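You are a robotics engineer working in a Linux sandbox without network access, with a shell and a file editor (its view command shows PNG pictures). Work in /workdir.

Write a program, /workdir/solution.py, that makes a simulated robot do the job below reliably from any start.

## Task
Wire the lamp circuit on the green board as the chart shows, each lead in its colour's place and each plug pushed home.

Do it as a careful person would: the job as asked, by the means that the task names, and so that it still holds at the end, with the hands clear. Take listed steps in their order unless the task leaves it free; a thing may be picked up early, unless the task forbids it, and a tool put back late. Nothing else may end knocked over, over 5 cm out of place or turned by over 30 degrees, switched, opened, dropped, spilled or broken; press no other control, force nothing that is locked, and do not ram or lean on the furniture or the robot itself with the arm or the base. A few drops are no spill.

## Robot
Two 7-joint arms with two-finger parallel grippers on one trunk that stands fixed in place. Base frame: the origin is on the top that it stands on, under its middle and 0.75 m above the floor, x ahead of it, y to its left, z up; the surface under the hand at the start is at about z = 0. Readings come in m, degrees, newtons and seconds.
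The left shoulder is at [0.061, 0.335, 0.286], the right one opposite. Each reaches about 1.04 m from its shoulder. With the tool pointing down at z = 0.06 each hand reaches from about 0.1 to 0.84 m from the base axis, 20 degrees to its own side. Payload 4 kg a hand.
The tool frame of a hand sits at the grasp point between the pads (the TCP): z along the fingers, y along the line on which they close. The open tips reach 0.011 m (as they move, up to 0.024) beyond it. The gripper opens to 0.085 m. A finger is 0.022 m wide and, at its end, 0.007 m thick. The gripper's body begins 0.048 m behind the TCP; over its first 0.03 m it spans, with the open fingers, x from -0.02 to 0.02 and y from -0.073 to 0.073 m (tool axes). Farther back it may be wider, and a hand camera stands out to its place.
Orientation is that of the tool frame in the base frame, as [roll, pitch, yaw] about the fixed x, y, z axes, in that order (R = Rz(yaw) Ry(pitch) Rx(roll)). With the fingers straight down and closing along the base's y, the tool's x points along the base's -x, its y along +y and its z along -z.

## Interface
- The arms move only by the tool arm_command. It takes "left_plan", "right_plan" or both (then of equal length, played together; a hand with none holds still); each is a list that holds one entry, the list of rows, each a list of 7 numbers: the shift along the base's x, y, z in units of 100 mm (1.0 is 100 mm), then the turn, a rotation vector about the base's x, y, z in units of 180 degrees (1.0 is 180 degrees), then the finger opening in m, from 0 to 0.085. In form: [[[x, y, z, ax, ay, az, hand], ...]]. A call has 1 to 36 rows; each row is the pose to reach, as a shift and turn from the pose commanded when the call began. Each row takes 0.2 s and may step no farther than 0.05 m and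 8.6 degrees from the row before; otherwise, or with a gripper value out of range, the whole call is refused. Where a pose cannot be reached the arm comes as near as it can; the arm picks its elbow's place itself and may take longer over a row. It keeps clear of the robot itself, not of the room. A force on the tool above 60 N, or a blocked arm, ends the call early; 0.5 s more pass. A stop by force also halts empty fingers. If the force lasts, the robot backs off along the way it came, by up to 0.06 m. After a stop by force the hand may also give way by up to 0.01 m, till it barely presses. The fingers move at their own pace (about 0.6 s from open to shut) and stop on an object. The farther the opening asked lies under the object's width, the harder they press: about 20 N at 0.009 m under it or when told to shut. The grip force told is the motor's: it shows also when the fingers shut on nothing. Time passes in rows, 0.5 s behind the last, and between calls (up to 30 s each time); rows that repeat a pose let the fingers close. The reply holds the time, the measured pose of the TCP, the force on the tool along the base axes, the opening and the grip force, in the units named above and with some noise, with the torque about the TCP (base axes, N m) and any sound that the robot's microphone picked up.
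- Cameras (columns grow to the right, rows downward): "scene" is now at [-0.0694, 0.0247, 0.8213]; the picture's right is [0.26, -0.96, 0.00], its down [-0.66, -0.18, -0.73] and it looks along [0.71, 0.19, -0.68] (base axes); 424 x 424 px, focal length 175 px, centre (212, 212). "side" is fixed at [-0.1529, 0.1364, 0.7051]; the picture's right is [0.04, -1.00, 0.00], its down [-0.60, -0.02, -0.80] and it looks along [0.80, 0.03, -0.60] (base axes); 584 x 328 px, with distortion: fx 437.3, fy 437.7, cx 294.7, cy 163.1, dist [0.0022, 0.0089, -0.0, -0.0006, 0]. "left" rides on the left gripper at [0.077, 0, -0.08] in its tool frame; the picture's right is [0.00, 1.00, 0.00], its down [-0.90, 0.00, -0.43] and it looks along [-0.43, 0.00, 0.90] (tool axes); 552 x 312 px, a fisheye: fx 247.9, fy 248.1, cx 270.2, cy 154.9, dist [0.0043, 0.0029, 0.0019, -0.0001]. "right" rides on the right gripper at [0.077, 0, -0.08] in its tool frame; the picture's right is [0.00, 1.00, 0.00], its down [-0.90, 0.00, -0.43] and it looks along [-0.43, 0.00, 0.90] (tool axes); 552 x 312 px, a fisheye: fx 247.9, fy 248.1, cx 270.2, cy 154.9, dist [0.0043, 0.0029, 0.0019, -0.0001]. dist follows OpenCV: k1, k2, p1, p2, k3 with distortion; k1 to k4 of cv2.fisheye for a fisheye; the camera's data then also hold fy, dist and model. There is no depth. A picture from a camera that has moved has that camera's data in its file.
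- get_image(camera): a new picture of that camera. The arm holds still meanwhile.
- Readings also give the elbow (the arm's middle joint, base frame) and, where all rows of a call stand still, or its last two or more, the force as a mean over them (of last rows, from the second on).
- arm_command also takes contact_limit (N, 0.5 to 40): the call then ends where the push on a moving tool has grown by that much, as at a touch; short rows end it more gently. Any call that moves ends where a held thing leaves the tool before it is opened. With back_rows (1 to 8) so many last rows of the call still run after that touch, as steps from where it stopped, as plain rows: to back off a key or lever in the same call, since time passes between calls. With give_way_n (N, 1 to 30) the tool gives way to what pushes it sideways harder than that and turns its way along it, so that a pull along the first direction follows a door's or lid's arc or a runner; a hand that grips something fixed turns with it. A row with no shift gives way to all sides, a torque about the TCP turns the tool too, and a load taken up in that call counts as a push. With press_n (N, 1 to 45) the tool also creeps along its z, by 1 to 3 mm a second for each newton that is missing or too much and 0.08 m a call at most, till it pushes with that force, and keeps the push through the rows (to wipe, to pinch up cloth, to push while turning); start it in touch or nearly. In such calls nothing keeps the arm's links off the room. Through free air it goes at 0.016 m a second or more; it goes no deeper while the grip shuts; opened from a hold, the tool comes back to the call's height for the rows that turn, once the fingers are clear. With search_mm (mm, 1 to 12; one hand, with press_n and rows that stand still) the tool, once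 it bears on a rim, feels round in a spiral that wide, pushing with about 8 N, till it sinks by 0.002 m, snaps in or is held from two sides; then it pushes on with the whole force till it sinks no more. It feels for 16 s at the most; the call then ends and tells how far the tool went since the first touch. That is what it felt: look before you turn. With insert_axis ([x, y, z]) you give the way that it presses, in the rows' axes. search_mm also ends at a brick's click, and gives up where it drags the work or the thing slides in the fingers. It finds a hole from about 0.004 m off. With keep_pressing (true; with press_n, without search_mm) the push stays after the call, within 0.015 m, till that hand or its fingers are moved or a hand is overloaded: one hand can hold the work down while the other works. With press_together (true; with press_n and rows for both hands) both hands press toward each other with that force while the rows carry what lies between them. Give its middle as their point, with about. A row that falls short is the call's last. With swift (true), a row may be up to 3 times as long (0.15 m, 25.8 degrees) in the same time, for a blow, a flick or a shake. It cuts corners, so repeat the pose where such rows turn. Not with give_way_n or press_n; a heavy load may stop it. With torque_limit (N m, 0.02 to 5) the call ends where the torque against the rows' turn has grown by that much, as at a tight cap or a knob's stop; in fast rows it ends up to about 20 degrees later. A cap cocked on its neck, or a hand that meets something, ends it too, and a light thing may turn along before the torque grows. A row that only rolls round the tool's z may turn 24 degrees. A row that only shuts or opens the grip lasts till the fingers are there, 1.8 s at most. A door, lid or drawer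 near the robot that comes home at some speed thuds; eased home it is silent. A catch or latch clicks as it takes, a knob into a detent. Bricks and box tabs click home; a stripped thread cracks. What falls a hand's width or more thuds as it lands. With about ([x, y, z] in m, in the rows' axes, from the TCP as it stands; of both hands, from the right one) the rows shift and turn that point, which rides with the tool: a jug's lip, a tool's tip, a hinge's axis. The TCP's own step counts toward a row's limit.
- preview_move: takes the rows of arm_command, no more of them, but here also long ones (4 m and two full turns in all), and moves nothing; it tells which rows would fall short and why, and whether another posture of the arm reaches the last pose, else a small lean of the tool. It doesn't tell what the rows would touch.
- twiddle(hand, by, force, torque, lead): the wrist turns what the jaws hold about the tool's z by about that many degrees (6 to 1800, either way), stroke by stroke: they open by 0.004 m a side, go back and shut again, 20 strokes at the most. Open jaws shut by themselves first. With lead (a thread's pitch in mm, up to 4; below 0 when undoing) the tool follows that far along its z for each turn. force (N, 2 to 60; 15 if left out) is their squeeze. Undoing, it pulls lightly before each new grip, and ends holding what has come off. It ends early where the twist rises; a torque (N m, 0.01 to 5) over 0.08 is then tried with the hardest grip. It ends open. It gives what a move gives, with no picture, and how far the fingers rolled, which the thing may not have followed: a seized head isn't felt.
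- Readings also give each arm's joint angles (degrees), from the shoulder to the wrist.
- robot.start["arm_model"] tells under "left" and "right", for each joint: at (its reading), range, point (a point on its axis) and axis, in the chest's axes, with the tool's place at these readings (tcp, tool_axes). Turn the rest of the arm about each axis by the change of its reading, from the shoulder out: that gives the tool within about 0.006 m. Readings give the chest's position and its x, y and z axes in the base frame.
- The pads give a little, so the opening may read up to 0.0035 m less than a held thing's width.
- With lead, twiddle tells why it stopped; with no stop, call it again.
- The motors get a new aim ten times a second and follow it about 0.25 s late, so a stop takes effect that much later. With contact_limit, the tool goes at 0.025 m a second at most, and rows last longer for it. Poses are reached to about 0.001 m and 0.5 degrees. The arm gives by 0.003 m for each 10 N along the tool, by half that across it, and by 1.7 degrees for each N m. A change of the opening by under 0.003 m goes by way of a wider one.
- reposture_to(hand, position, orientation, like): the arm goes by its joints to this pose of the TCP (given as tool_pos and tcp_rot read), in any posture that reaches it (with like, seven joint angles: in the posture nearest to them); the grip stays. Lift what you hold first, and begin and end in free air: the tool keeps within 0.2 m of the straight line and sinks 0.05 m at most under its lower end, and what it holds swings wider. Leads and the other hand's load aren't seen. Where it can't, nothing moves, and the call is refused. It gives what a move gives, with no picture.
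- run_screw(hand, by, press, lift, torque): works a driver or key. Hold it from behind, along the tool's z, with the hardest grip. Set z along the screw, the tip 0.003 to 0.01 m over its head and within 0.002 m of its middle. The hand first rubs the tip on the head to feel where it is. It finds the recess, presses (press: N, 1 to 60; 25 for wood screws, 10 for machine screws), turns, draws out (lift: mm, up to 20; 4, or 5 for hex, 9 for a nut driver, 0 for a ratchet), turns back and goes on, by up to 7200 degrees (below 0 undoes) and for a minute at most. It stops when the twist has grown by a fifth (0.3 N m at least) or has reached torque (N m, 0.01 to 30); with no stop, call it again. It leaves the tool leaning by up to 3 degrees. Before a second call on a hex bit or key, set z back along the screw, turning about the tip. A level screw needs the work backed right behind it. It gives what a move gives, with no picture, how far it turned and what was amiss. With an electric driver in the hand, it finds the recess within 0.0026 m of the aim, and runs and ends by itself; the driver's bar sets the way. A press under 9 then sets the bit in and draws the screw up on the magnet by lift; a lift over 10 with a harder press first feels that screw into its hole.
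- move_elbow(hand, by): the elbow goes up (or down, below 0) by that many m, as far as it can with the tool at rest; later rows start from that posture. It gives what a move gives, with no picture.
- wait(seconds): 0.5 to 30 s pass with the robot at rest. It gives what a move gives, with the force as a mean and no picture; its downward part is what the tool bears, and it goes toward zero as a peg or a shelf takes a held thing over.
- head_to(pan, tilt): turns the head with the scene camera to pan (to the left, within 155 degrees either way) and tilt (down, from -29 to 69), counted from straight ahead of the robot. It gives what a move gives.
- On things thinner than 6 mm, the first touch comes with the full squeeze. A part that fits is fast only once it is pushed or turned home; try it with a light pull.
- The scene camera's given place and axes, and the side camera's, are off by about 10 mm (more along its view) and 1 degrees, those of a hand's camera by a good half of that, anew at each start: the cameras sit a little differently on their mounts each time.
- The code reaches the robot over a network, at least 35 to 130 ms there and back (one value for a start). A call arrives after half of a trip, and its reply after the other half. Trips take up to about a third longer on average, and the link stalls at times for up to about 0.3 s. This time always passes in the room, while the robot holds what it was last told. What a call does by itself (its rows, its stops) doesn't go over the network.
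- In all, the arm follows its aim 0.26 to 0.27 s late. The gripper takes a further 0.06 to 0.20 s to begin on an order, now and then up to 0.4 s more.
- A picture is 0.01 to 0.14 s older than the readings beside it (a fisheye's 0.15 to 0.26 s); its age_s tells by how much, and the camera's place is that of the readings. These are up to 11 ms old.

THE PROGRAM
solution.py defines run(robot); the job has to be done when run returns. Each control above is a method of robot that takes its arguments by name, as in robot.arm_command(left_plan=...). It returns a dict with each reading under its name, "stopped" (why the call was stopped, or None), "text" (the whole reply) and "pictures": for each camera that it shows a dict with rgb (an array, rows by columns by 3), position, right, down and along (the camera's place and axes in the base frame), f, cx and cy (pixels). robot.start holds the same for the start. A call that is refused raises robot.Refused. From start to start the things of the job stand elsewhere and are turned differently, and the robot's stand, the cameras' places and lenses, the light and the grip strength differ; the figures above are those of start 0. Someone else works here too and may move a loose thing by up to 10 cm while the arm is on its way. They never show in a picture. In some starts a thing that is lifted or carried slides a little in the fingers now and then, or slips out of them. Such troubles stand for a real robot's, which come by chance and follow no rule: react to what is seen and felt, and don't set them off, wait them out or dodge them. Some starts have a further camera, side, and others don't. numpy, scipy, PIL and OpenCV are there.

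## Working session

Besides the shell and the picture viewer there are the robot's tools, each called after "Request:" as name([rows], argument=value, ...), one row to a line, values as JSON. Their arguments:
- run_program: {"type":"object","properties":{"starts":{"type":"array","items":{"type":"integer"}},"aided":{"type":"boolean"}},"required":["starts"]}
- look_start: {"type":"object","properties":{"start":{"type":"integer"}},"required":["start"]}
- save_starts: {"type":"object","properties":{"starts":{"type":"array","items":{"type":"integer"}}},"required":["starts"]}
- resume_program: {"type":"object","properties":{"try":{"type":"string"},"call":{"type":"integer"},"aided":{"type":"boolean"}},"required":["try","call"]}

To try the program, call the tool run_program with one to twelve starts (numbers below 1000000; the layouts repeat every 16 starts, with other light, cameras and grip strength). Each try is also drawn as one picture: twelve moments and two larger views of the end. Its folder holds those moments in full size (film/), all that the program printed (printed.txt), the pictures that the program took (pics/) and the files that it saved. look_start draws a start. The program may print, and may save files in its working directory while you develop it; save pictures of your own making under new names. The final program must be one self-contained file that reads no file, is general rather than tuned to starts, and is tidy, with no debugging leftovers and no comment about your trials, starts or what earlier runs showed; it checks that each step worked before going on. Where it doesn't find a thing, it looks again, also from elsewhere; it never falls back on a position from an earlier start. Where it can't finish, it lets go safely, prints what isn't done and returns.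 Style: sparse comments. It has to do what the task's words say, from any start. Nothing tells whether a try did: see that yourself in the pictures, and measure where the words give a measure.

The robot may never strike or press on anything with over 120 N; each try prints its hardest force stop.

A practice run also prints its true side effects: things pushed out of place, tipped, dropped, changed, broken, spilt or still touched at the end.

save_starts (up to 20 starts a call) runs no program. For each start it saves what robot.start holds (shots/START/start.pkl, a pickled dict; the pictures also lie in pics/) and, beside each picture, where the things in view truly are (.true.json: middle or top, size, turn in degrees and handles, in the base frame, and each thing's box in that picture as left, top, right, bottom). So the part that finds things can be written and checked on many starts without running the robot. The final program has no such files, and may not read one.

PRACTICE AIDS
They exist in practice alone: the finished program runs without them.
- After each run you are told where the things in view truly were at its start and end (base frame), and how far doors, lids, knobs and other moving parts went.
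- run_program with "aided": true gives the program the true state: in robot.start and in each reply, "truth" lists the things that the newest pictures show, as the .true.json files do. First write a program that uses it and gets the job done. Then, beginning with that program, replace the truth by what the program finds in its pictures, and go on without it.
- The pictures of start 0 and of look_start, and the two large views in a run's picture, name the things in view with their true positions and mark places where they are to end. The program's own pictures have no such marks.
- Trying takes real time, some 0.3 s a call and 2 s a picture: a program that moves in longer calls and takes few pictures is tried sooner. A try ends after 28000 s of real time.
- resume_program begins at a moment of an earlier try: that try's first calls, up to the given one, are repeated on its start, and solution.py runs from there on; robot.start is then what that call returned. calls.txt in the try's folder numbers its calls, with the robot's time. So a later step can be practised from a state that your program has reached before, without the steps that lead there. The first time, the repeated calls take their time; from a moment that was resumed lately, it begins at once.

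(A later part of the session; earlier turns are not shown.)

View /workdir/m_scene.png

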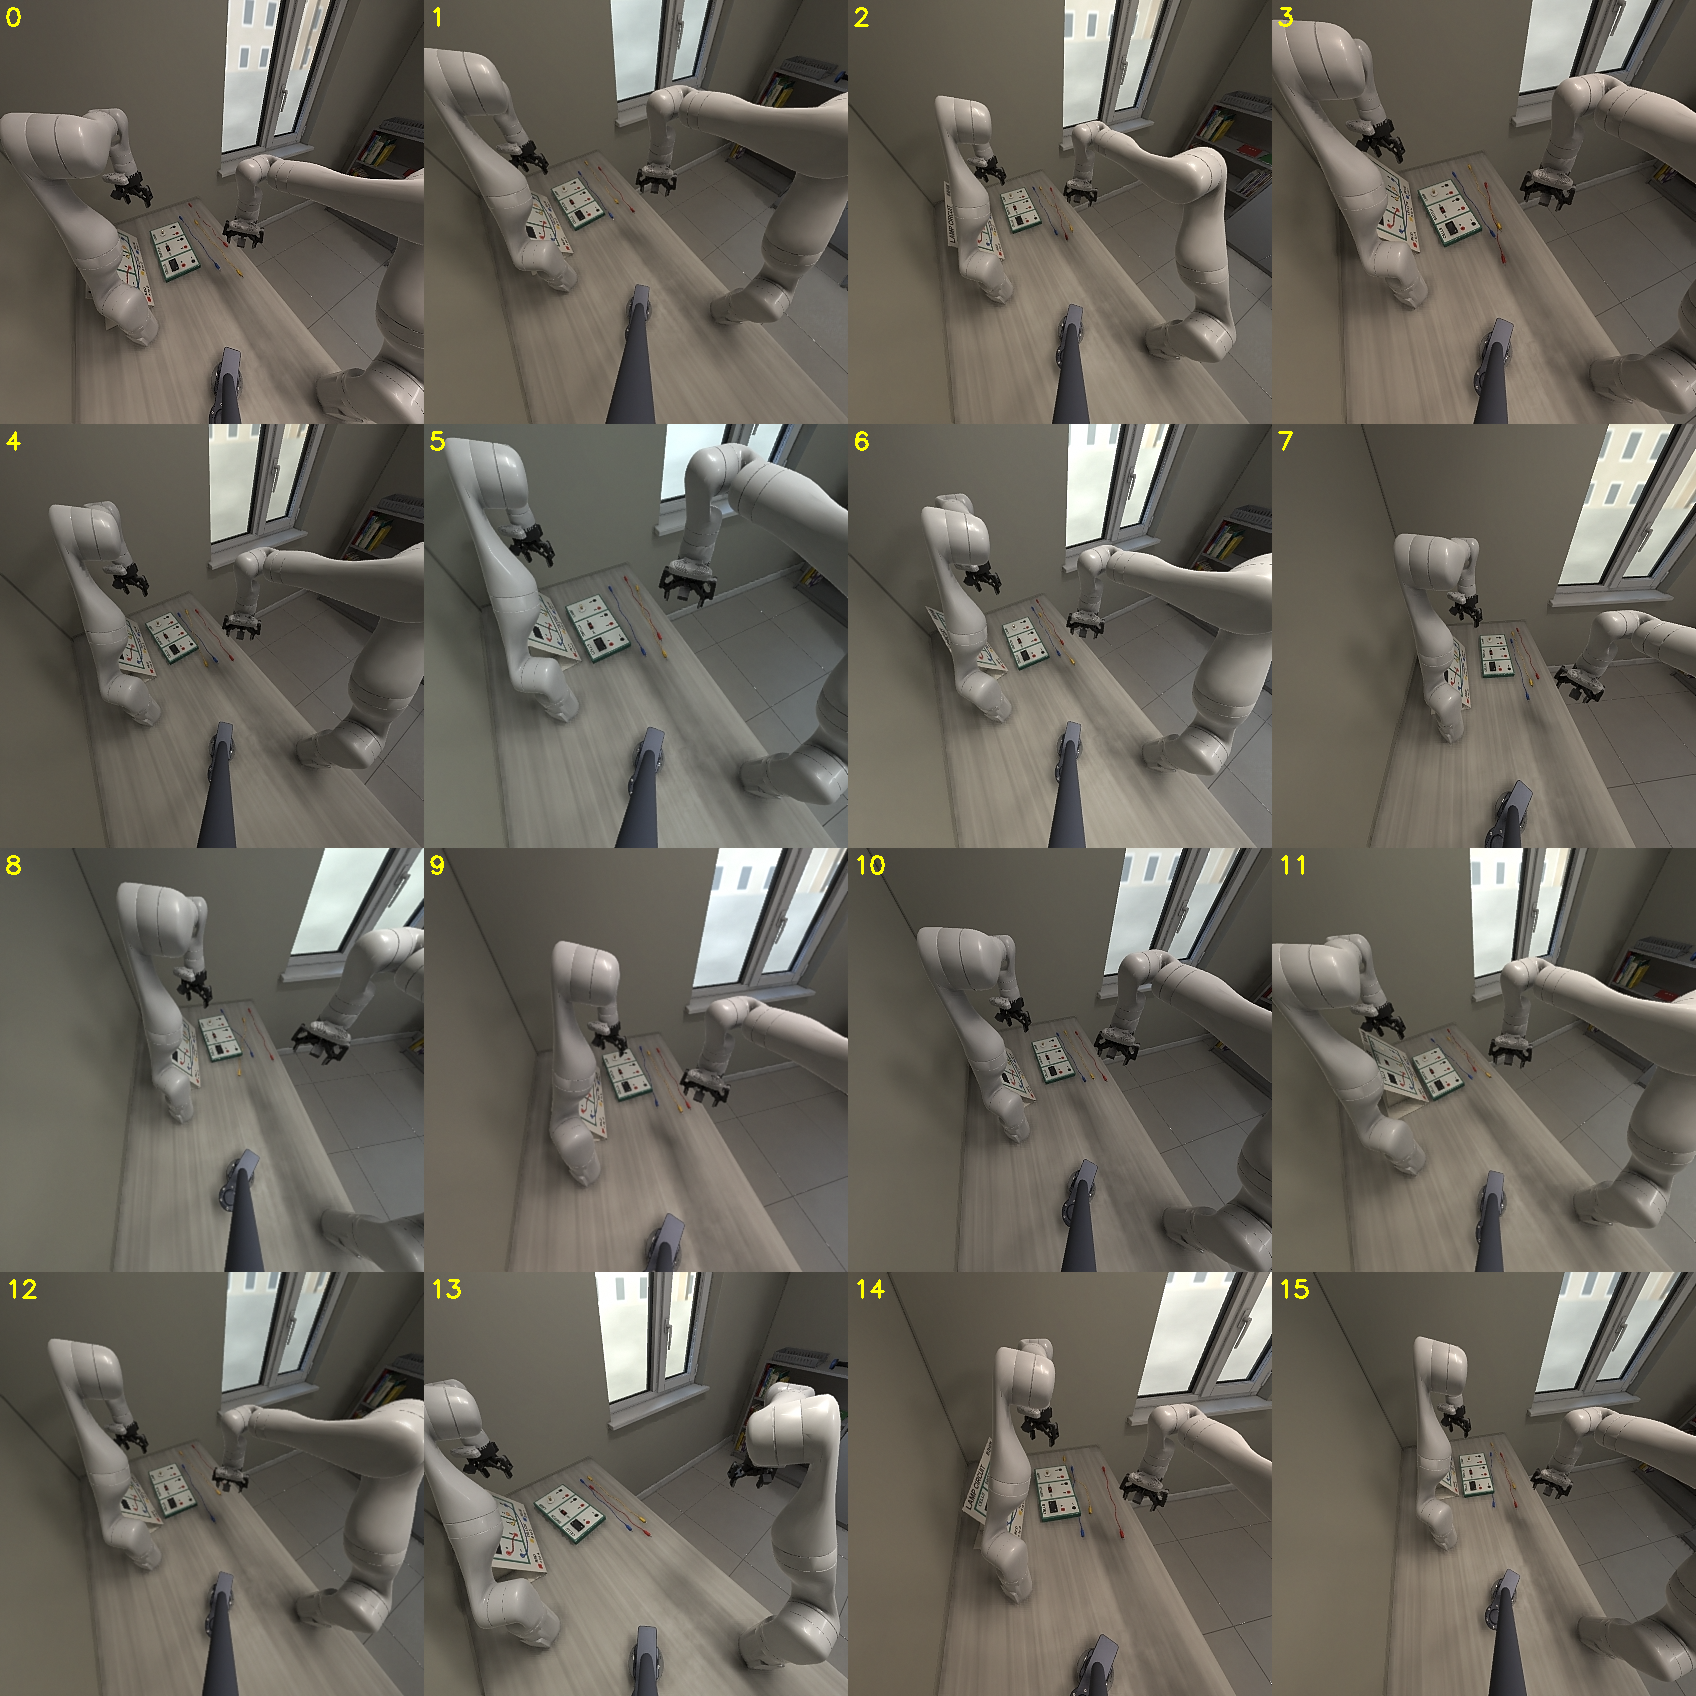

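View /workdir/m_left.png

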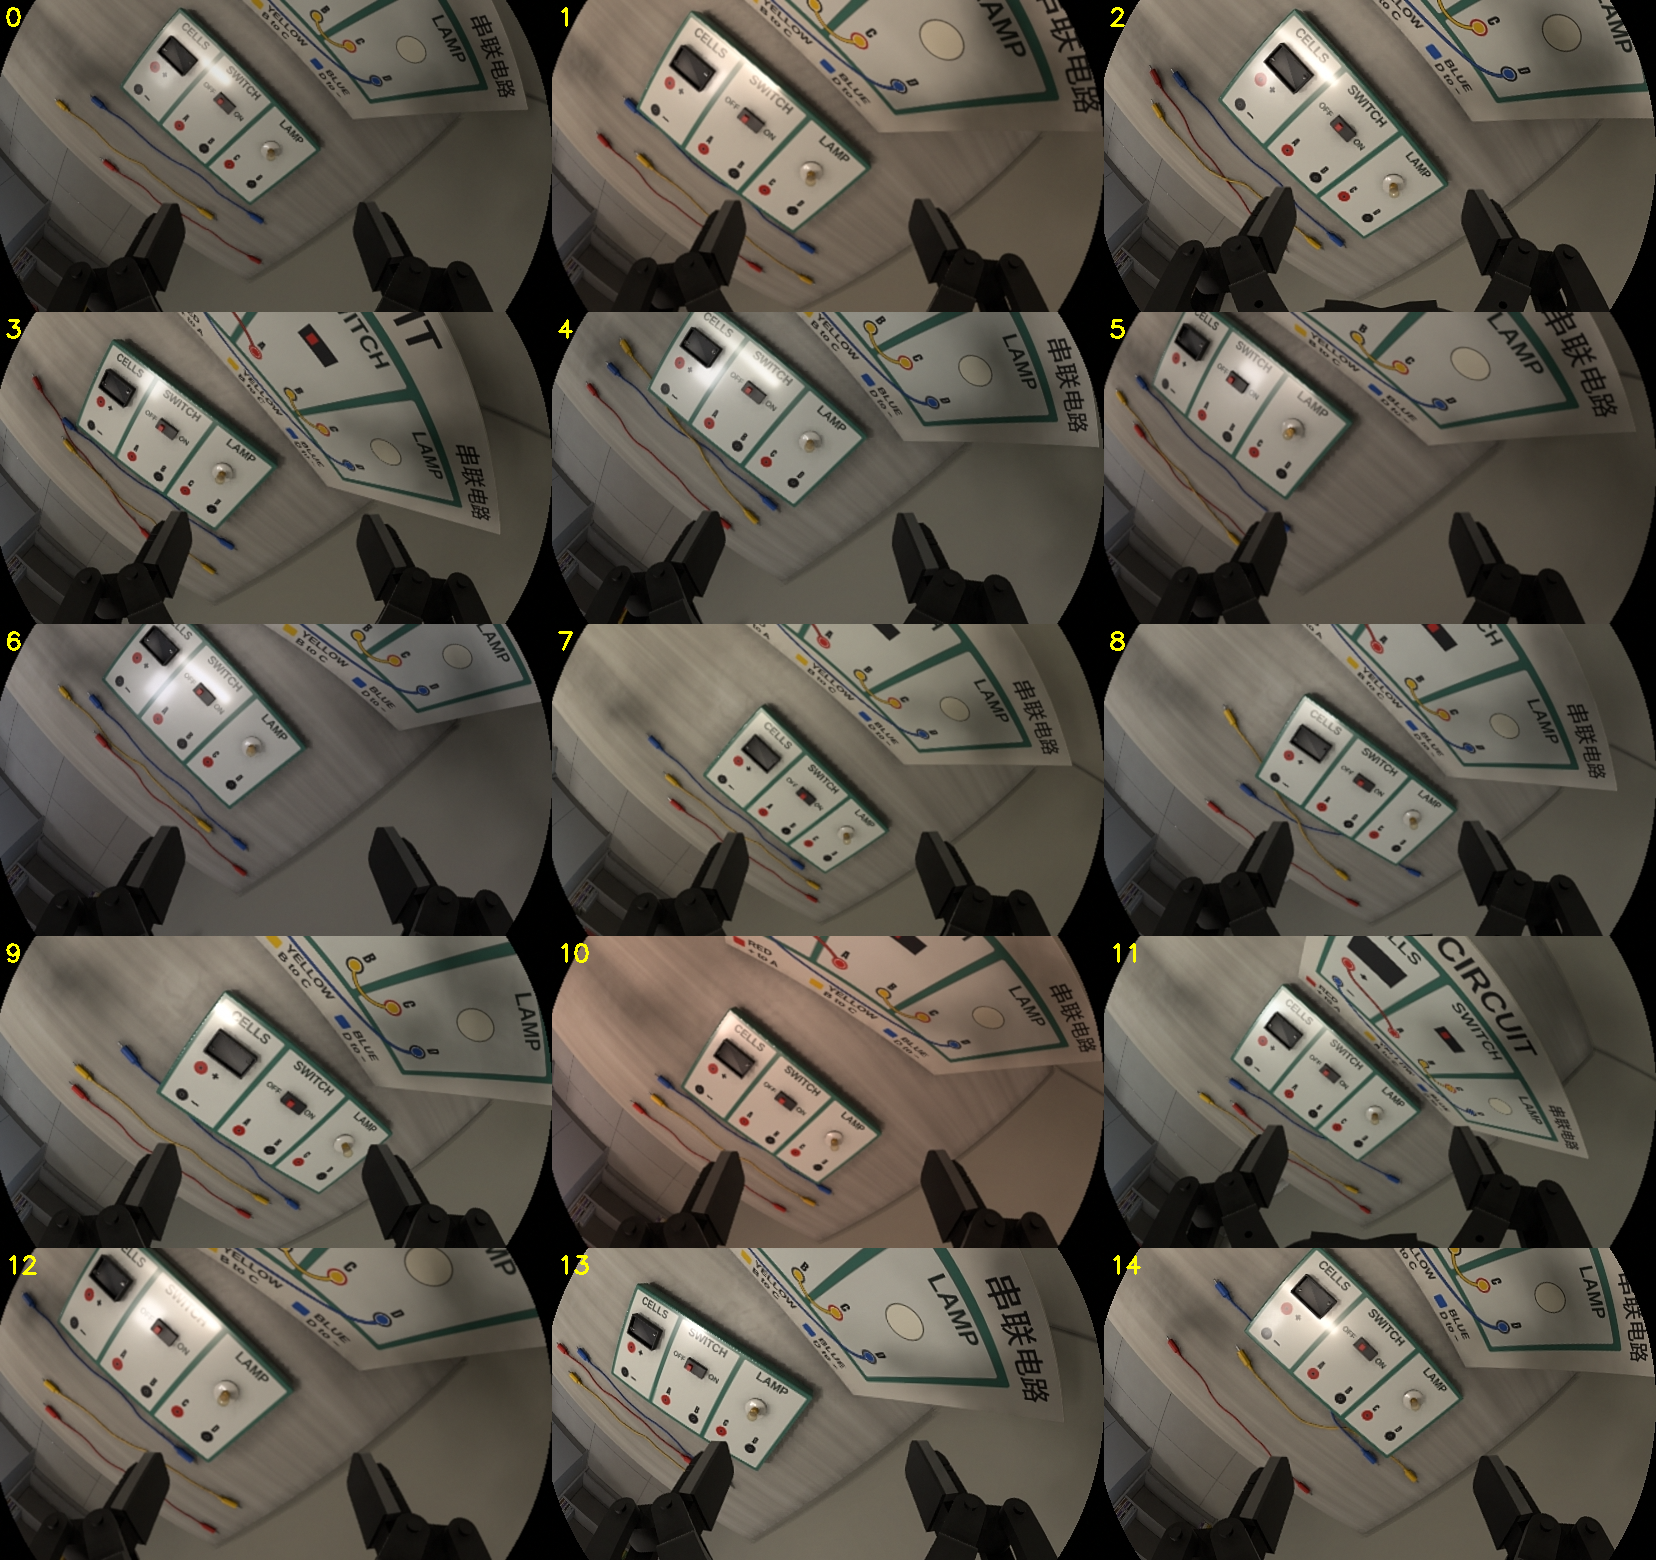

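View /workdir/m_right.png

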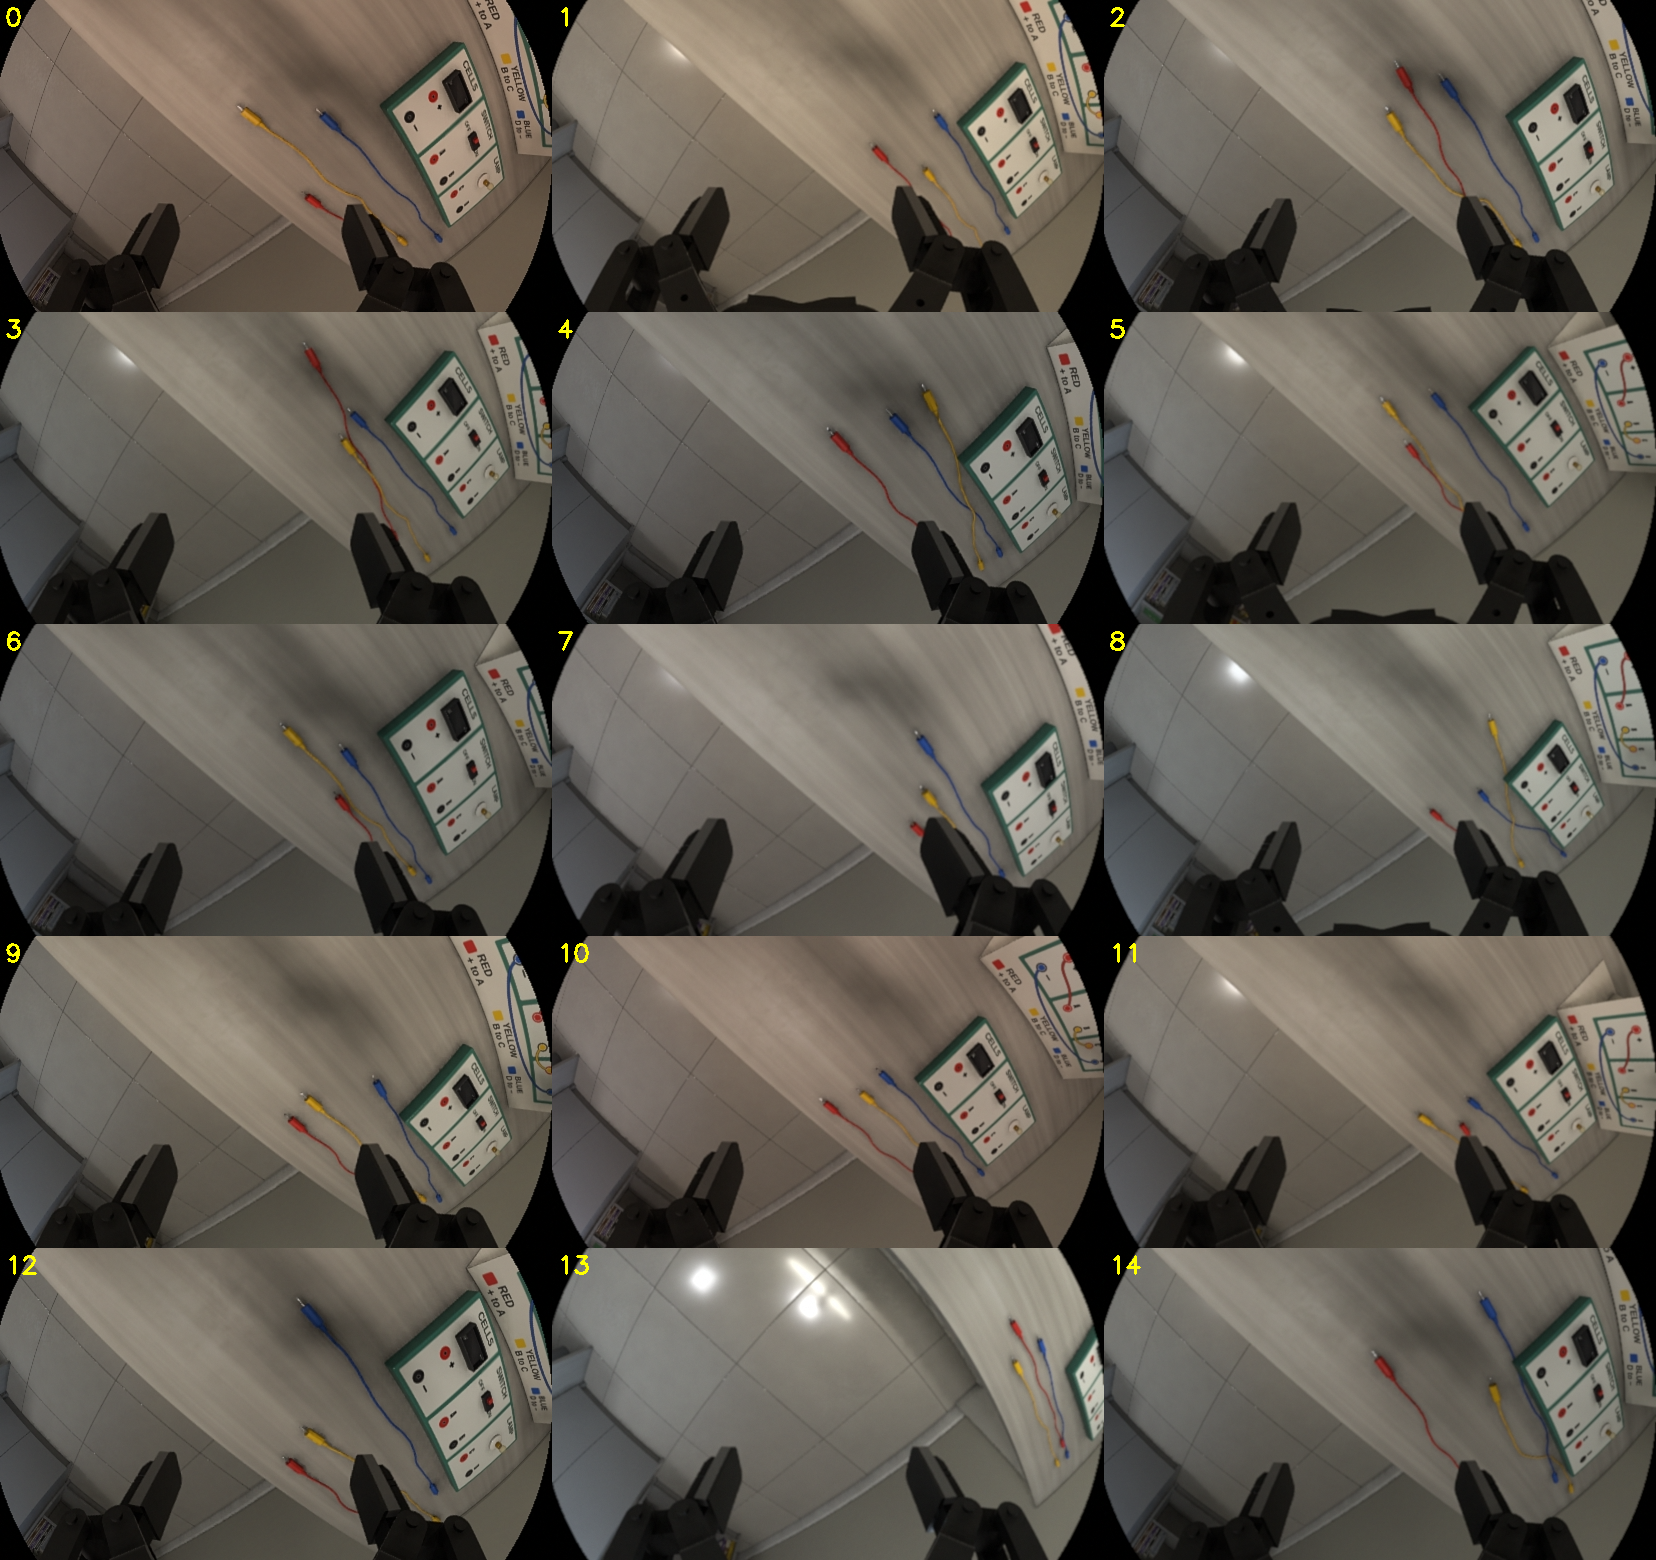

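```bash
cd /workdir; cat > base.py <<'E'
import numpy as np, cv2, pickle
from scipy.spatial.transform import Rotation as Rot
def unit(v):
    v=np.asarray(v,float); return v/np.linalg.norm(v)
def frame(z,x):
    z=unit(z); x=np.asarray(x,float); x=unit(x-z*(x@z)); return np.column_stack([x,np.cross(z,x),z])
def hd(a): return np.array([np.cos(np.radians(a)),np.sin(np.radians(a)),0.])
UP=np.array([0,0,1.])
CAMP=np.array([.077,0,-.08]); CAMR=np.column_stack([[0,1,0],unit([-.902,0,-.4315]),unit([-.4315,0,.902])])
class B:
    def __init__(s,robot):
        s.r=robot; s.last=robot.start; s.g={h:min(.085,robot.start[h+'_grip_width']) for h in('left','right')}; s.log=[]
    def pose(s,h):
        return np.array(s.last[h+'_tool_pos']),Rot.from_euler('xyz',s.last[h+'_tcp_rot'],degrees=True).as_matrix()
    def move(s,h,p=None,R=None,g=None,step=.04,ang=7,**kw):
        p0,R0=s.pose(h)
        p=p0 if p is None else np.asarray(p,float); R=R0 if R is None else R
        if g is not None: s.g[h]=g
        d=p-p0; w=Rot.from_matrix(R@R0.T).as_rotvec()
        n=max(1,int(np.ceil(max(np.linalg.norm(d)/step,np.degrees(np.linalg.norm(w))/ang))))
        k=0
        while k<n:
            m=min(36,n-k)
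            rows=[[*(d*(i/n)*10),*(w*(i/n)/np.pi),s.g[h]] for i in range(1,m+1)]
            s.last=s.r.arm_command(**{h+'_plan':[[list(map(float,r)) for r in rows]]},**kw); k+=m
            if s.last['stopped']: print('STOP',s.last['stopped']); break
        p1,R1=s.pose(h)
        print(h,'->',p.round(4),'err mm',((p1-p)*1e3).round(1),'deg',round(np.degrees(Rot.from_matrix(R@R1.T).magnitude()),1),'q',s.last[h+'_joint angles'],'F',s.last[h+'_wrist_force'],'w',s.last[h+'_grip_width'],'t',s.last['time'])
        return s.last
    def pic(s,c,tag=''):
        r=s.r.get_image(camera=c); s.last={**s.last,**r}
        s.log.append((tag,c,r)); return r['pictures'][c]
    def save(s): pickle.dump(s.log,open('log.pkl','wb'))
    def look(s,h,target,dist,along,updir,g=None):
        along=unit(along); dn=-np.asarray(updir,float); dn=unit(dn-along*(dn@along))
        Rc=np.column_stack([np.cross(dn,along),dn,along]); R=Rc@CAMR.T
        s.move(h,np.asarray(target)-along*dist-R@CAMP,R,g)
E
cat base.py > solution.py; cat >> solution.py <<'E'
def run(robot):
    b=B(robot)
    bc=np.array([.44,.39,.036]); ex=hd(42); ey=hd(132)
    b.move('right',[.35,-.2,.3])
    b.look('left',bc,.30,-UP,-hd(20)); b.pic('left','board'); print(b.last['text'])
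    b.look('left',bc-.1*ex-.03*ey,.17,-UP,-hd(20)); b.pic('left','board1')
    b.look('left',bc+.1*ex-.03*ey,.17,-UP,-hd(20)); b.pic('left','board2')
    b.look('left',[.402,.13,0],.15,-UP,-hd(20)); b.pic('left','plug')
    b.move('left',[.45,.25,.25])
    b.look('left',[.237,.558,.13],.42,ey*.8-UP*.6,-UP+0*ey)
    b.pic('left','chart'); b.pic('scene'); b.pic('side')
    b.move('left',[.5,.25,.25],frame(-UP,-hd(0)),g=.013)
    b.look('right',[.5,.25,.32],.3,hd(90)-.3*UP,-UP); b.pic('right','grip')
    b.move('left',[.5,.25,.25],frame(-UP,-hd(-90))); b.pic('right','grip')
    b.move('left',g=.035); b.pic('right','grip')
    b.save()
E
```

```text
(no output)
```

Request:
run_program(starts=[0], aided=true)

```text
start 0: the program ran to its end; ended at 28 s after 21 calls; force stops 0; side effects: none; picture: runs/002_start0/film.png
truly, at the start (base frame, m): red lead middle [0.683, 0.279, 0.003]; red plug middle [0.545, 0.118, 0.006], turned -76.0 degrees; red plug middle [0.822, 0.439, 0.006], turned -79.0 degrees; yellow lead middle [0.533, 0.177, 0.003]; yellow plug middle [0.396, 0.016, 0.006], turned -100.0 degrees; yellow plug middle [0.67, 0.339, 0.006], turned -106.0 degrees; blue lead middle [0.541, 0.29, 0.003]; blue plug middle [0.402, 0.13, 0.006], turned -126.0 degrees; blue plug middle [0.68, 0.45, 0.006], turned -64.0 degrees; slide switch middle [0.412, 0.403, 0.044], slid to 0.0 (shut 0.0, open 0.014); wiring chart middle [0.237, 0.558, 0.133], turned 43.0 degrees; circuit board middle [0.44, 0.39, 0.033], turned 42.0 degrees
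truly, at the end (base frame, m): red lead middle [0.683, 0.279, 0.003]; red plug middle [0.545, 0.118, 0.006], turned -76.0 degrees; red plug middle [0.822, 0.439, 0.006], turned -79.0 degrees; yellow lead middle [0.533, 0.177, 0.003]; yellow plug middle [0.396, 0.016, 0.006], turned -100.0 degrees; yellow plug middle [0.67, 0.339, 0.006], turned -106.0 degrees; blue lead middle [0.541, 0.29, 0.003]; blue plug middle [0.402, 0.13, 0.006], turned -126.0 degrees; blue plug middle [0.68, 0.45, 0.006], turned -64.0 degrees; circuit board middle [0.44, 0.39, 0.033], turned 42.0 degrees; wiring chart middle [0.237, 0.558, 0.133], turned 43.0 degrees
truly, parts that move: slide switch slides from 0 (shut) to 14 (open) mm: 0 at the start, 0 to 0 on the way, 0 at the end
right -> [ 0.35 -0.2   0.3 ] err mm [1.1 0.2 1. ] deg 0.1 q [24.5, 2.6, 0.8, 105.1, -0.2, 72.2, 156.3] F [0.6, 0.0, -0.3] w 0.0853 t 1.9
left -> [0.4728 0.4019 0.2306] err mm [-1.8  1.2 -0.4] deg 0.1 q [6.6, 40.2, 36.0, 74.2, -19.1, 98.1, -170.5] F [-0.5, 0.3, 1.3] w 0.0853 t 3.5
taken
left -> [0.4186 0.3127 0.1006] err mm [ 1.3 -0.7 -1.4] deg 0.2 q [23.9, 46.6, 44.6, 97.8, -32.2, 77.5, -166.1] F [-0.4, 0.4, -0.3] w 0.0853 t 5.2
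left -> [0.5672 0.4466 0.1006] err mm [-1.6 -0.8  1.8] deg 0.1 q [1.3, 63.3, 42.7, 54.5, -33.1, 99.1, -166.7] F [0.2, 0.7, -0.4] w 0.0853 t 6.9
left -> [0.4348 0.1419 0.0446] err mm [ 3.5  1.  -1.3] deg 0.4 q [44.8, 59.4, 52.7, 91.7, -51.8, 82.8, -175.6] F [0.5, -0.4, -0.2] w 0.0853 t 9.3
left -> [0.45 0.25 0.25] err mm [-1.1 -1.7  1.7] deg 0.3 q [38.0, 43.3, 65.3, 80.9, -36.1, 105.5, -172.7] F [0.7, -0.3, 0.3] w 0.0853 t 11.3
left -> [0.3914 0.3865 0.3467] err mm [  42.6 -103.4  -72.8] deg 90.0 q [46.8, 58.8, 104.6, 87.1, -46.8, 117.5, -175.5] F [-0.3, -0.1, 0.3] w 0.0853 t 12.9
left -> [0.5  0.25 0.25] err mm [-0.7  1.7 -0.3] deg 0.0 q [56.7, 53.4, 99.0, 92.2, -52.9, 95.9, -139.6] F [1.0, -0.2, 0.8] w 0.0131 t 15.3
right -> [0.5    0.0736 0.4094] err mm [ -9.7 -18.4  -8.8] deg 6.3 q [6.3, 83.7, -153.0, 81.3, 95.2, 107.7, 175.5] F [0.6, -0.1, 1.1] w 0.0853 t 23.7
left -> [0.5  0.25 0.25] err mm [-0.1  0.1  0.8] deg 0.5 q [55.9, 39.2, 79.7, 92.0, -38.9, 81.8, -62.2] F [-0.1, -0.9, -0.2] w 0.0131 t 26.9
left -> [0.4999 0.2501 0.2508] err mm [ 0.  -0.1  0. ] deg 0.0 q [56.0, 39.2, 79.8, 92.0, -38.9, 81.8, -62.3] F [-0.1, -0.1, 0.9] w 0.0353 t 28.1
```

```bash
cd /workdir; ls -R runs/002_start0 | head -70; cat runs/002_start0/calls.txt | cut -c1-200 | head; cat > show.py <<'E'
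import sys,cv2,numpy as np
def sheet(ims,cols,out,sc=1,labels=None):
    ims=[cv2.resize(i,None,fx=sc,fy=sc,interpolation=cv2.INTER_CUBIC if sc>=1 else cv2.INTER_AREA) for i in ims]
    H=max(i.shape[0] for i in ims); W=max(i.shape[1] for i in ims)
    rows=(len(ims)+cols-1)//cols
    S=np.zeros((H*rows,W*cols,3),np.uint8)
    for k,i in enumerate(ims):
        if labels: cv2.putText(i,str(labels[k]),(4,16),0,.5,(0,255,255),1)
        S[k//cols*H:k//cols*H+i.shape[0],k%cols*W:k%cols*W+i.shape[1]]=i
    cv2.imwrite(out,S)
if __name__=='__main__':
    fs=sys.argv[3:]
    sheet([cv2.imread(f) for f in fs],int(sys.argv[1]),'v.png',float(sys.argv[2]),[f.split('/')[-1] for f in fs])
E
python3 - <<'E'
import pickle,sys
sys.path.insert(0,'/workdir')
from show import sheet
L=pickle.load(open('/workdir/runs/002_start0/log.pkl','rb'))
print(L[0][2].keys())
sheet([r['pictures'][c]['rgb'][:,:,::-1].copy() for t,c,r in L if c in('left','right')],2,'/workdir/v.png',1.6)
E
```

```text
runs/002_start0:
calls.txt
film
film.png
log.pkl
pics
printed.txt
solution.py

runs/002_start0/film:
00_0s.png
01_0s.png
02_5s.png
03_5s.png
04_11s.png
05_11s.png
06_13s.png
07_13s.png
08_24s.png
09_24s.png
10_28s.png
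11_28s.png

runs/002_start0/pics:
000_left.json
000_left.png
000_right.json
000_right.png
000_scene.json
000_scene.png
000_side.json
000_side.png
003_left.json
003_left.png
006_left.json
006_left.png
008_left.json
008_left.png
010_left.json
010_left.png
014_left.json
014_left.png
015_scene.json
015_scene.png
016_side.json
016_side.png
020_right.json
020_right.png
022_right.json
022_right.png
024_right.json
024_right.png
1 1.9 s arm_command
2 3.5 s arm_command
3 3.6 s get_image
4 5.2 s arm_command
5 5.2 s get_image
6 6.9 s arm_command
7 7.0 s get_image
8 9.3 s arm_command
9 9.4 s get_image
10 11.3 s arm_command
dict_keys(['stopped', 'text', 'taken', 'truth', 'pictures'])
```

View /workdir/v.png

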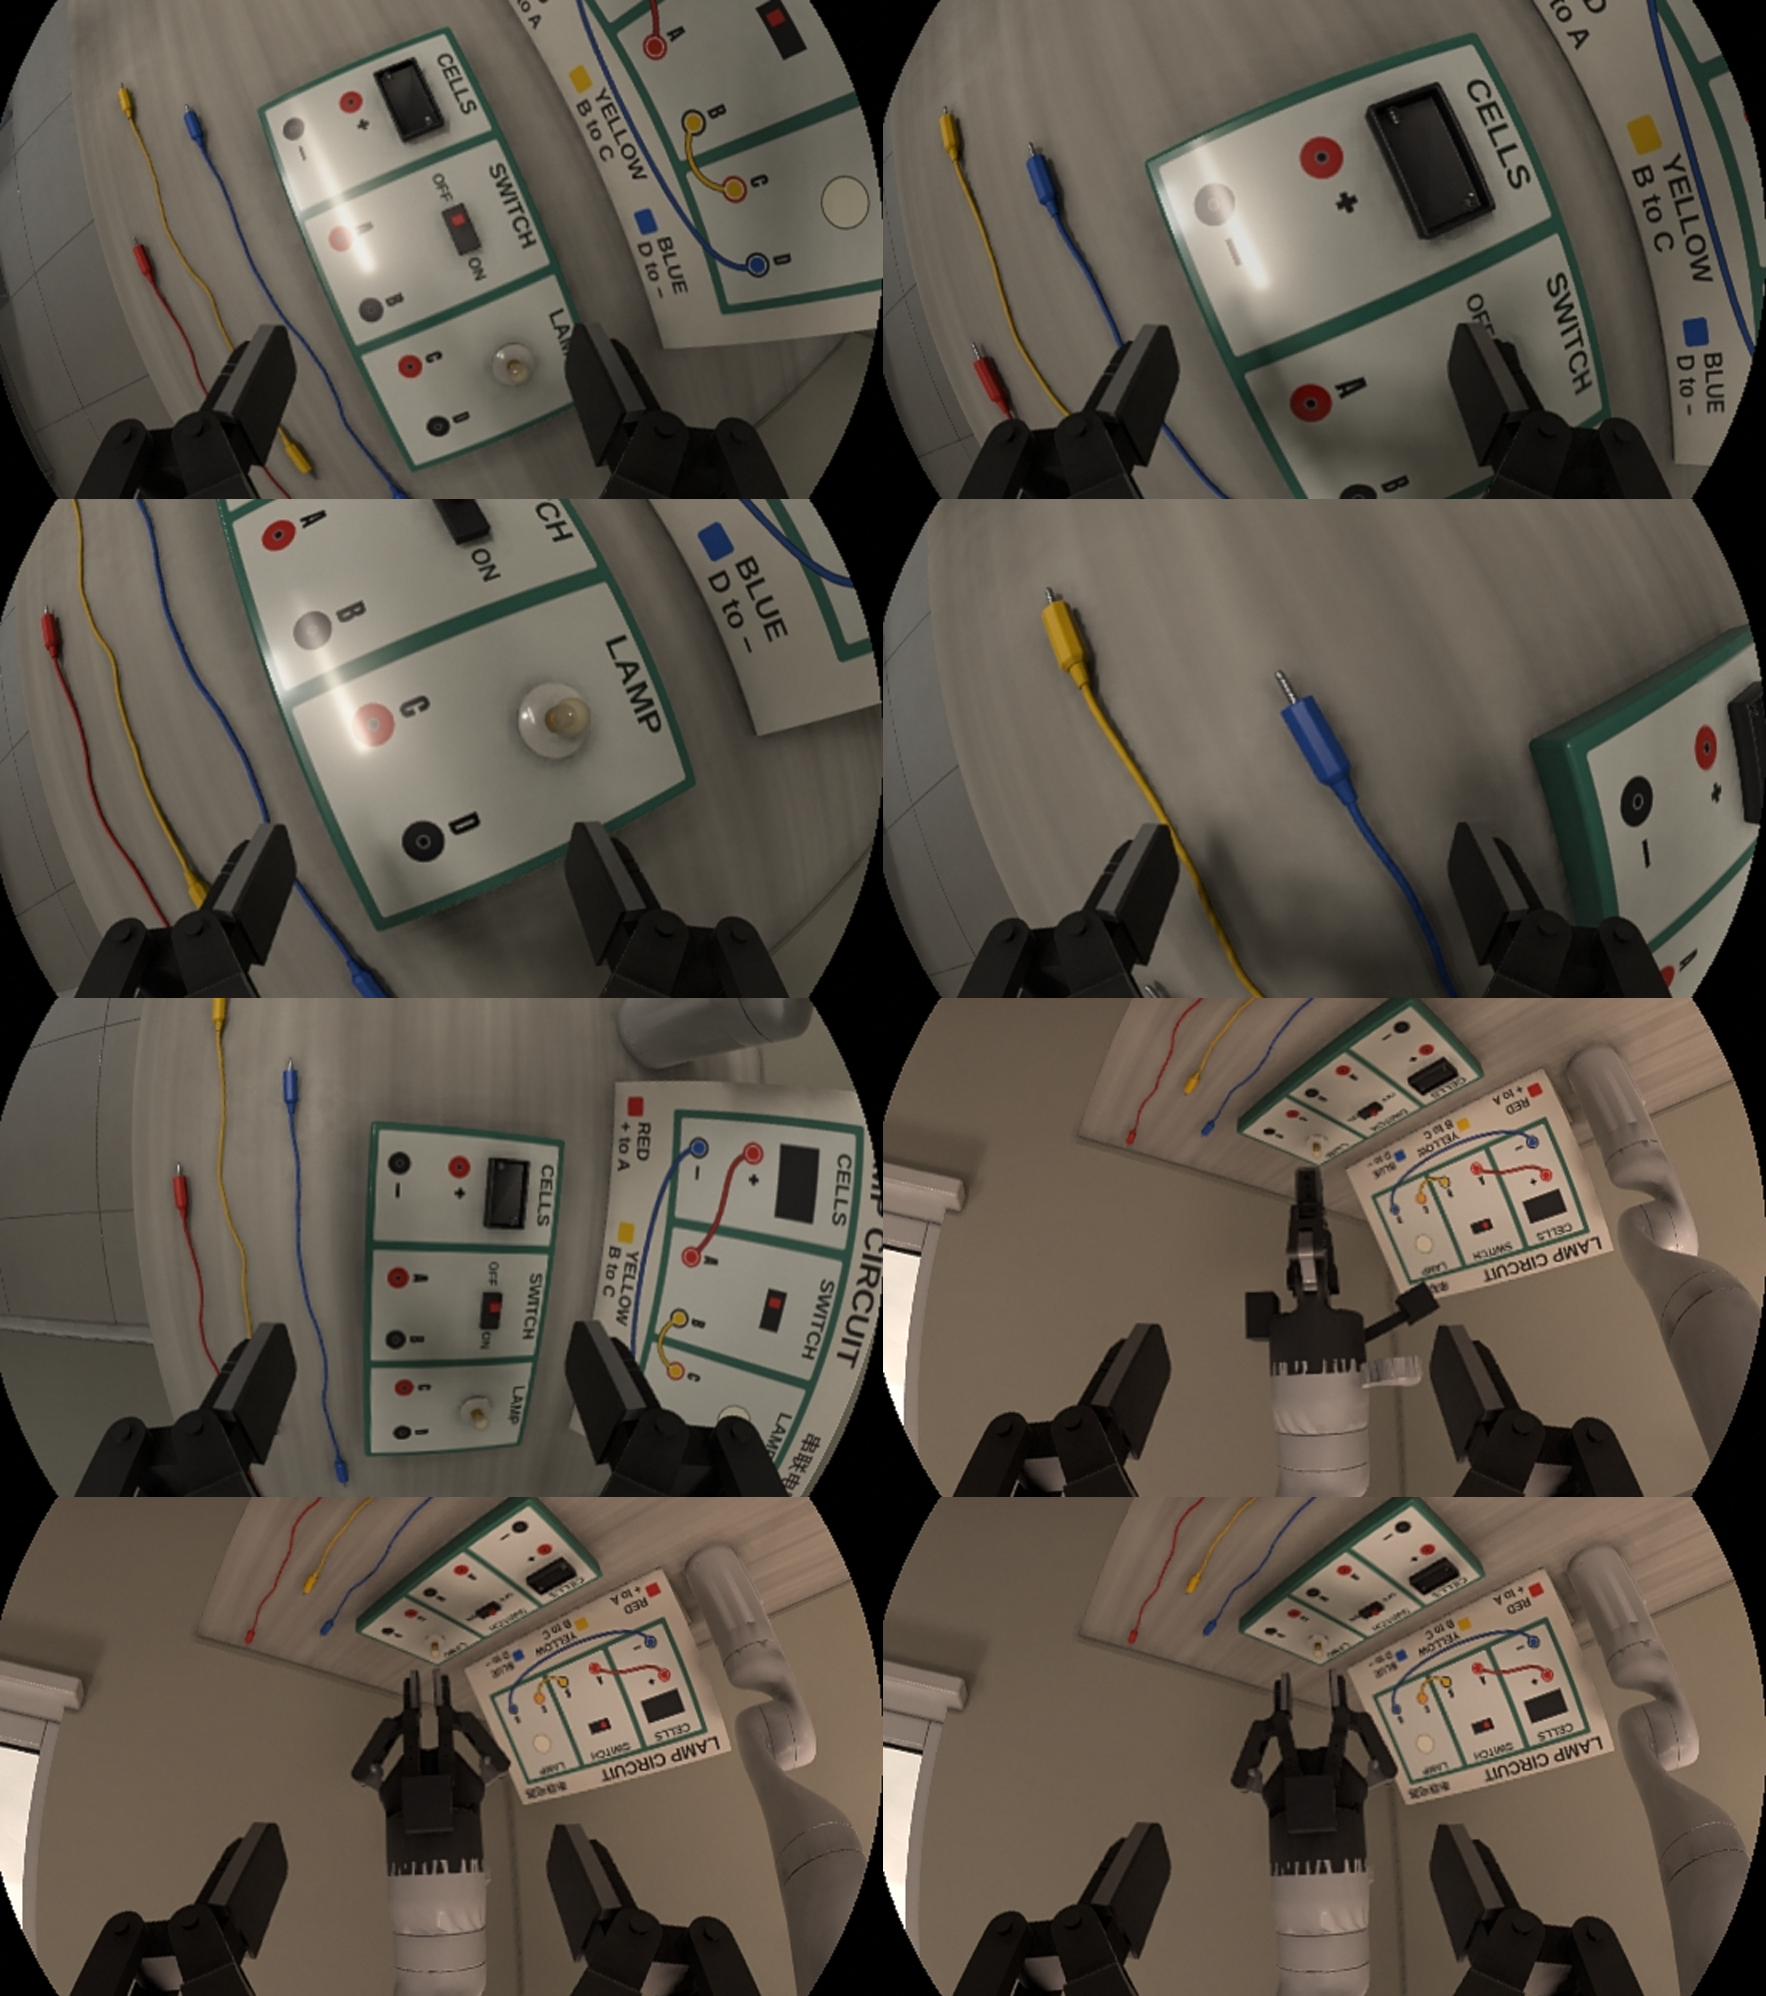

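```bash
cd /workdir; cat > cam.py <<'E'
import numpy as np, cv2
from scipy.spatial.transform import Rotation as Rot
class Cam:
    def __init__(s,p):
        s.rgb=p['rgb']; s.p=np.array(p['position'],float)
        R=np.column_stack([p['right'],p['down'],p['along']]); u,_,v=np.linalg.svd(R); s.R=u@v
        s.f=np.array([p['f'],p.get('fy',p['f'])]); s.c=np.array([p['cx'],p['cy']]); s.k=p.get('dist'); s.model=p.get('model')
    def proj(s,P):
        q=(np.asarray(P)-s.p)@s.R
        if s.model=='fisheye':
            r=np.hypot(q[...,0],q[...,1])+1e-12; t=np.arctan2(r,q[...,2]); k=s.k; t2=t*t
            m=t*(1+t2*(k[0]+t2*(k[1]+t2*(k[2]+t2*k[3]))))/r
            return q[...,:2]*m[...,None]*s.f+s.c
        return q[...,:2]/q[...,2:]*s.f+s.c
    def ray(s,uv):
        x=(np.asarray(uv,float)-s.c)/s.f
        if s.model=='fisheye':
            r=np.linalg.norm(x,axis=-1)+1e-12; t=r.copy(); k=s.k
            for _ in range(6):
                t2=t*t; t=r/(1+t2*(k[0]+t2*(k[1]+t2*(k[2]+t2*k[3]))))
            q=np.concatenate([x*(np.sin(t)/r)[...,None],np.cos(t)[...,None]],-1)
        else: q=np.concatenate([x,np.ones(x.shape[:-1]+(1,))],-1)
        return q@s.R.T
    def plane(s,o,ex,ey,w,h,res):
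        a,b=np.meshgrid((np.arange(int(w/res))+.5)*res-w/2,h/2-(np.arange(int(h/res))+.5)*res)
        uv=s.proj(np.asarray(o)+a[...,None]*ex+b[...,None]*ey).astype(np.float32)
        return cv2.remap(s.rgb,uv[...,0],uv[...,1],cv2.INTER_CUBIC)
E
python3 - <<'E'
import pickle,numpy as np,cv2,sys,json,glob
sys.path.insert(0,'/workdir')
from cam import *; from base import *; from show import sheet
for s in range(8):
    d=pickle.load(open(f'/workdir/shots/{s}/start.pkl','rb'))
    for h in('left','right'):
        c=Cam(d['pictures'][h]); R=Rot.from_euler('xyz',d[h+'_tcp_rot'],degrees=True).as_matrix()
        print(s,h,((c.p-d[h+'_tool_pos'])@R*1e3).round(1),np.degrees(Rot.from_matrix(CAMR.T@R.T@c.R).as_rotvec()).round(2),c.f,c.c)
L=pickle.load(open('/workdir/runs/002_start0/log.pkl','rb'))
cs=[Cam(r['pictures'][c]) for t,c,r in L]
ims=[cs[i].plane([.44,.39,.03],hd(42),hd(132),.4,.22,.0005)[:,:,::-1].copy() for i in (0,1,2,4)]
ims.append(cs[3].plane([.402,.13,.006],hd(50),hd(140),.08,.044,.0001)[:,:,::-1].copy())
ims.append(cs[7].plane([.5,.25,.33],hd(0),UP,.32,.22,.0005)[:,:,::-1].copy())
ims.append(cs[8].plane([.5,.25,.33],hd(0),UP,.32,.22,.0005)[:,:,::-1].copy())
ims.append(cs[9].plane([.5,.25,.33],hd(0),UP,.32,.22,.0005)[:,:,::-1].copy())
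sheet(ims,2,'/workdir/v.png')
print(L[0][2]['truth'])
E
```

```text
0 left [ 77.4   0.5 -80.5] [-0.03  0.    0.06] [247.9 248.1] [270.2 154.9]
0 right [ 75.7  -0.1 -80.1] [ 0.   -0.01  0.02] [247.9 248.1] [270.2 154.9]
1 left [ 77.2   0.4 -80.3] [ 0.05  0.01 -0.04] [247.9 248.1] [270.2 154.9]
1 right [ 76.1  -0.8 -80.3] [ 0.08  0.02 -0.03] [247.9 248.1] [270.2 154.9]
2 left [ 76.4   0.1 -80.6] [ 0.   -0.   -0.03] [247.9 248.1] [270.2 154.9]
2 right [ 77.5  -0.7 -80.1] [ 0.    0.02 -0.03] [247.9 248.1] [270.2 154.9]
3 left [ 77.3  -0.4 -80.4] [0.05 0.03 0.02] [247.9 248.1] [270.2 154.9]
3 right [ 77.5   0.6 -79.9] [0.   0.05 0.04] [247.9 248.1] [270.2 154.9]
4 left [ 76.8  -0.3 -80.5] [0.03 0.06 0.04] [247.9 248.1] [270.2 154.9]
4 right [ 77.9  -0.5 -80. ] [0.02 0.06 0.05] [247.9 248.1] [270.2 154.9]
5 left [ 77.4   0.3 -80.7] [ 0.13 -0.01 -0.01] [247.9 248.1] [270.2 154.9]
5 right [ 76.4  -0.1 -80.2] [ 0.15 -0.02  0.01] [247.9 248.1] [270.2 154.9]
6 left [ 77.2   0.7 -80.6] [-0.    0.04 -0.01] [247.9 248.1] [270.2 154.9]
6 right [ 76.2  -0.5 -80.2] [-0.01  0.04 -0.  ] [247.9 248.1] [270.2 154.9]
7 left [ 76.3  -0.2 -80.5] [ 0.11 -0.03 -0.06] [247.9 248.1] [270.2 154.9]
7 right [ 77.9  -0.2 -80.3] [ 0.1   0.01 -0.05] [247.9 248.1] [270.2 154.9]
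[{'name': 'red lead', 'centre': [0.683, 0.279, 0.003], 'corners': [[0.562, 0.137, 0.006], [0.805, 0.42, 0.006], [0.805, 0.42, 0.006], [0.562, 0.137, 0.006]], 'top_z': 0.006}, {'name': 'red plug', 'centre': [0.545, 0.118, 0.006], 'size': [0.013, 0.013, 0.054], 'yaw': -76.0, 'tilt': 90, 'foot_top_z': [0.0, 0.013]}, {'name': 'red plug', 'centre': [0.822, 0.439, 0.006], 'size': [0.013, 0.013, 0.054], 'yaw': -79.0, 'tilt': 90, 'foot_top_z': [0.0, 0.013]}, {'name': 'yellow lead', 'centre': [0.533, 0.177, 0.003], 'corners': [[0.412, 0.035, 0.006], [0.654, 0.32, 0.006], [0.654, 0.32, 0.006], [0.412, 0.035, 0.006]], 'top_z': 0.006}, {'name': 'yellow plug', 'centre': [0.396, 0.016, 0.006], 'size': [0.013, 0.013, 0.054], 'yaw': -100.0, 'tilt': 90, 'foot_top_z': [0.0, 0.013]}, {'name': 'yellow plug', 'centre': [0.67, 0.339, 0.006], 'size': [0.013, 0.013, 0.054], 'yaw': -106.0, 'tilt': 90, 'foot_top_z': [0.0, 0.013]}, {'name': 'blue lead', 'centre': [0.541, 0.29, 0.003], 'corners': [[0.418, 0.149, 0.006], [0.664, 0.431, 0.006], [0.664, 0.431, 0.006], [0.418, 0.149, 0.006]], 'top_z': 0.006}, {'name': 'blue plug', 'centre': [0.402, 0.13, 0.006], 'size': [0.013, 0.013, 0.054], 'yaw': -126.0, 'tilt': 90, 'foot_top_z': [0.0, 0.013]}, {'name': 'blue plug', 'centre': [0.68, 0.45, 0.006], 'size': [0.013, 0.013, 0.054], 'yaw': -64.0, 'tilt': 90, 'foot_top_z': [0.0, 0.013]}, {'name': 'slide switch', 'centre': [0.412, 0.403, 0.044], 'moves': 'slides', 'axis': [0.74, 0.67, 0.0], 'now': 0.0, 'shut_open': [0.0, 0.014]}, {'name': 'circuit board', 'centre': [0.44, 0.39, 0.033], 'size': [0.34, 0.18, 0.066], 'yaw': 42.0, 'tilt': 0, 'foot_top_z': [0.0, 0.066]}, {'name': 'wiring chart', 'centre': [0.237, 0.558, 0.133], 'size': [0.42, 0.193, 0.265], 'yaw': 43.0, 'tilt': 0, 'foot_top_z': [0.0, 0.265]}]
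```

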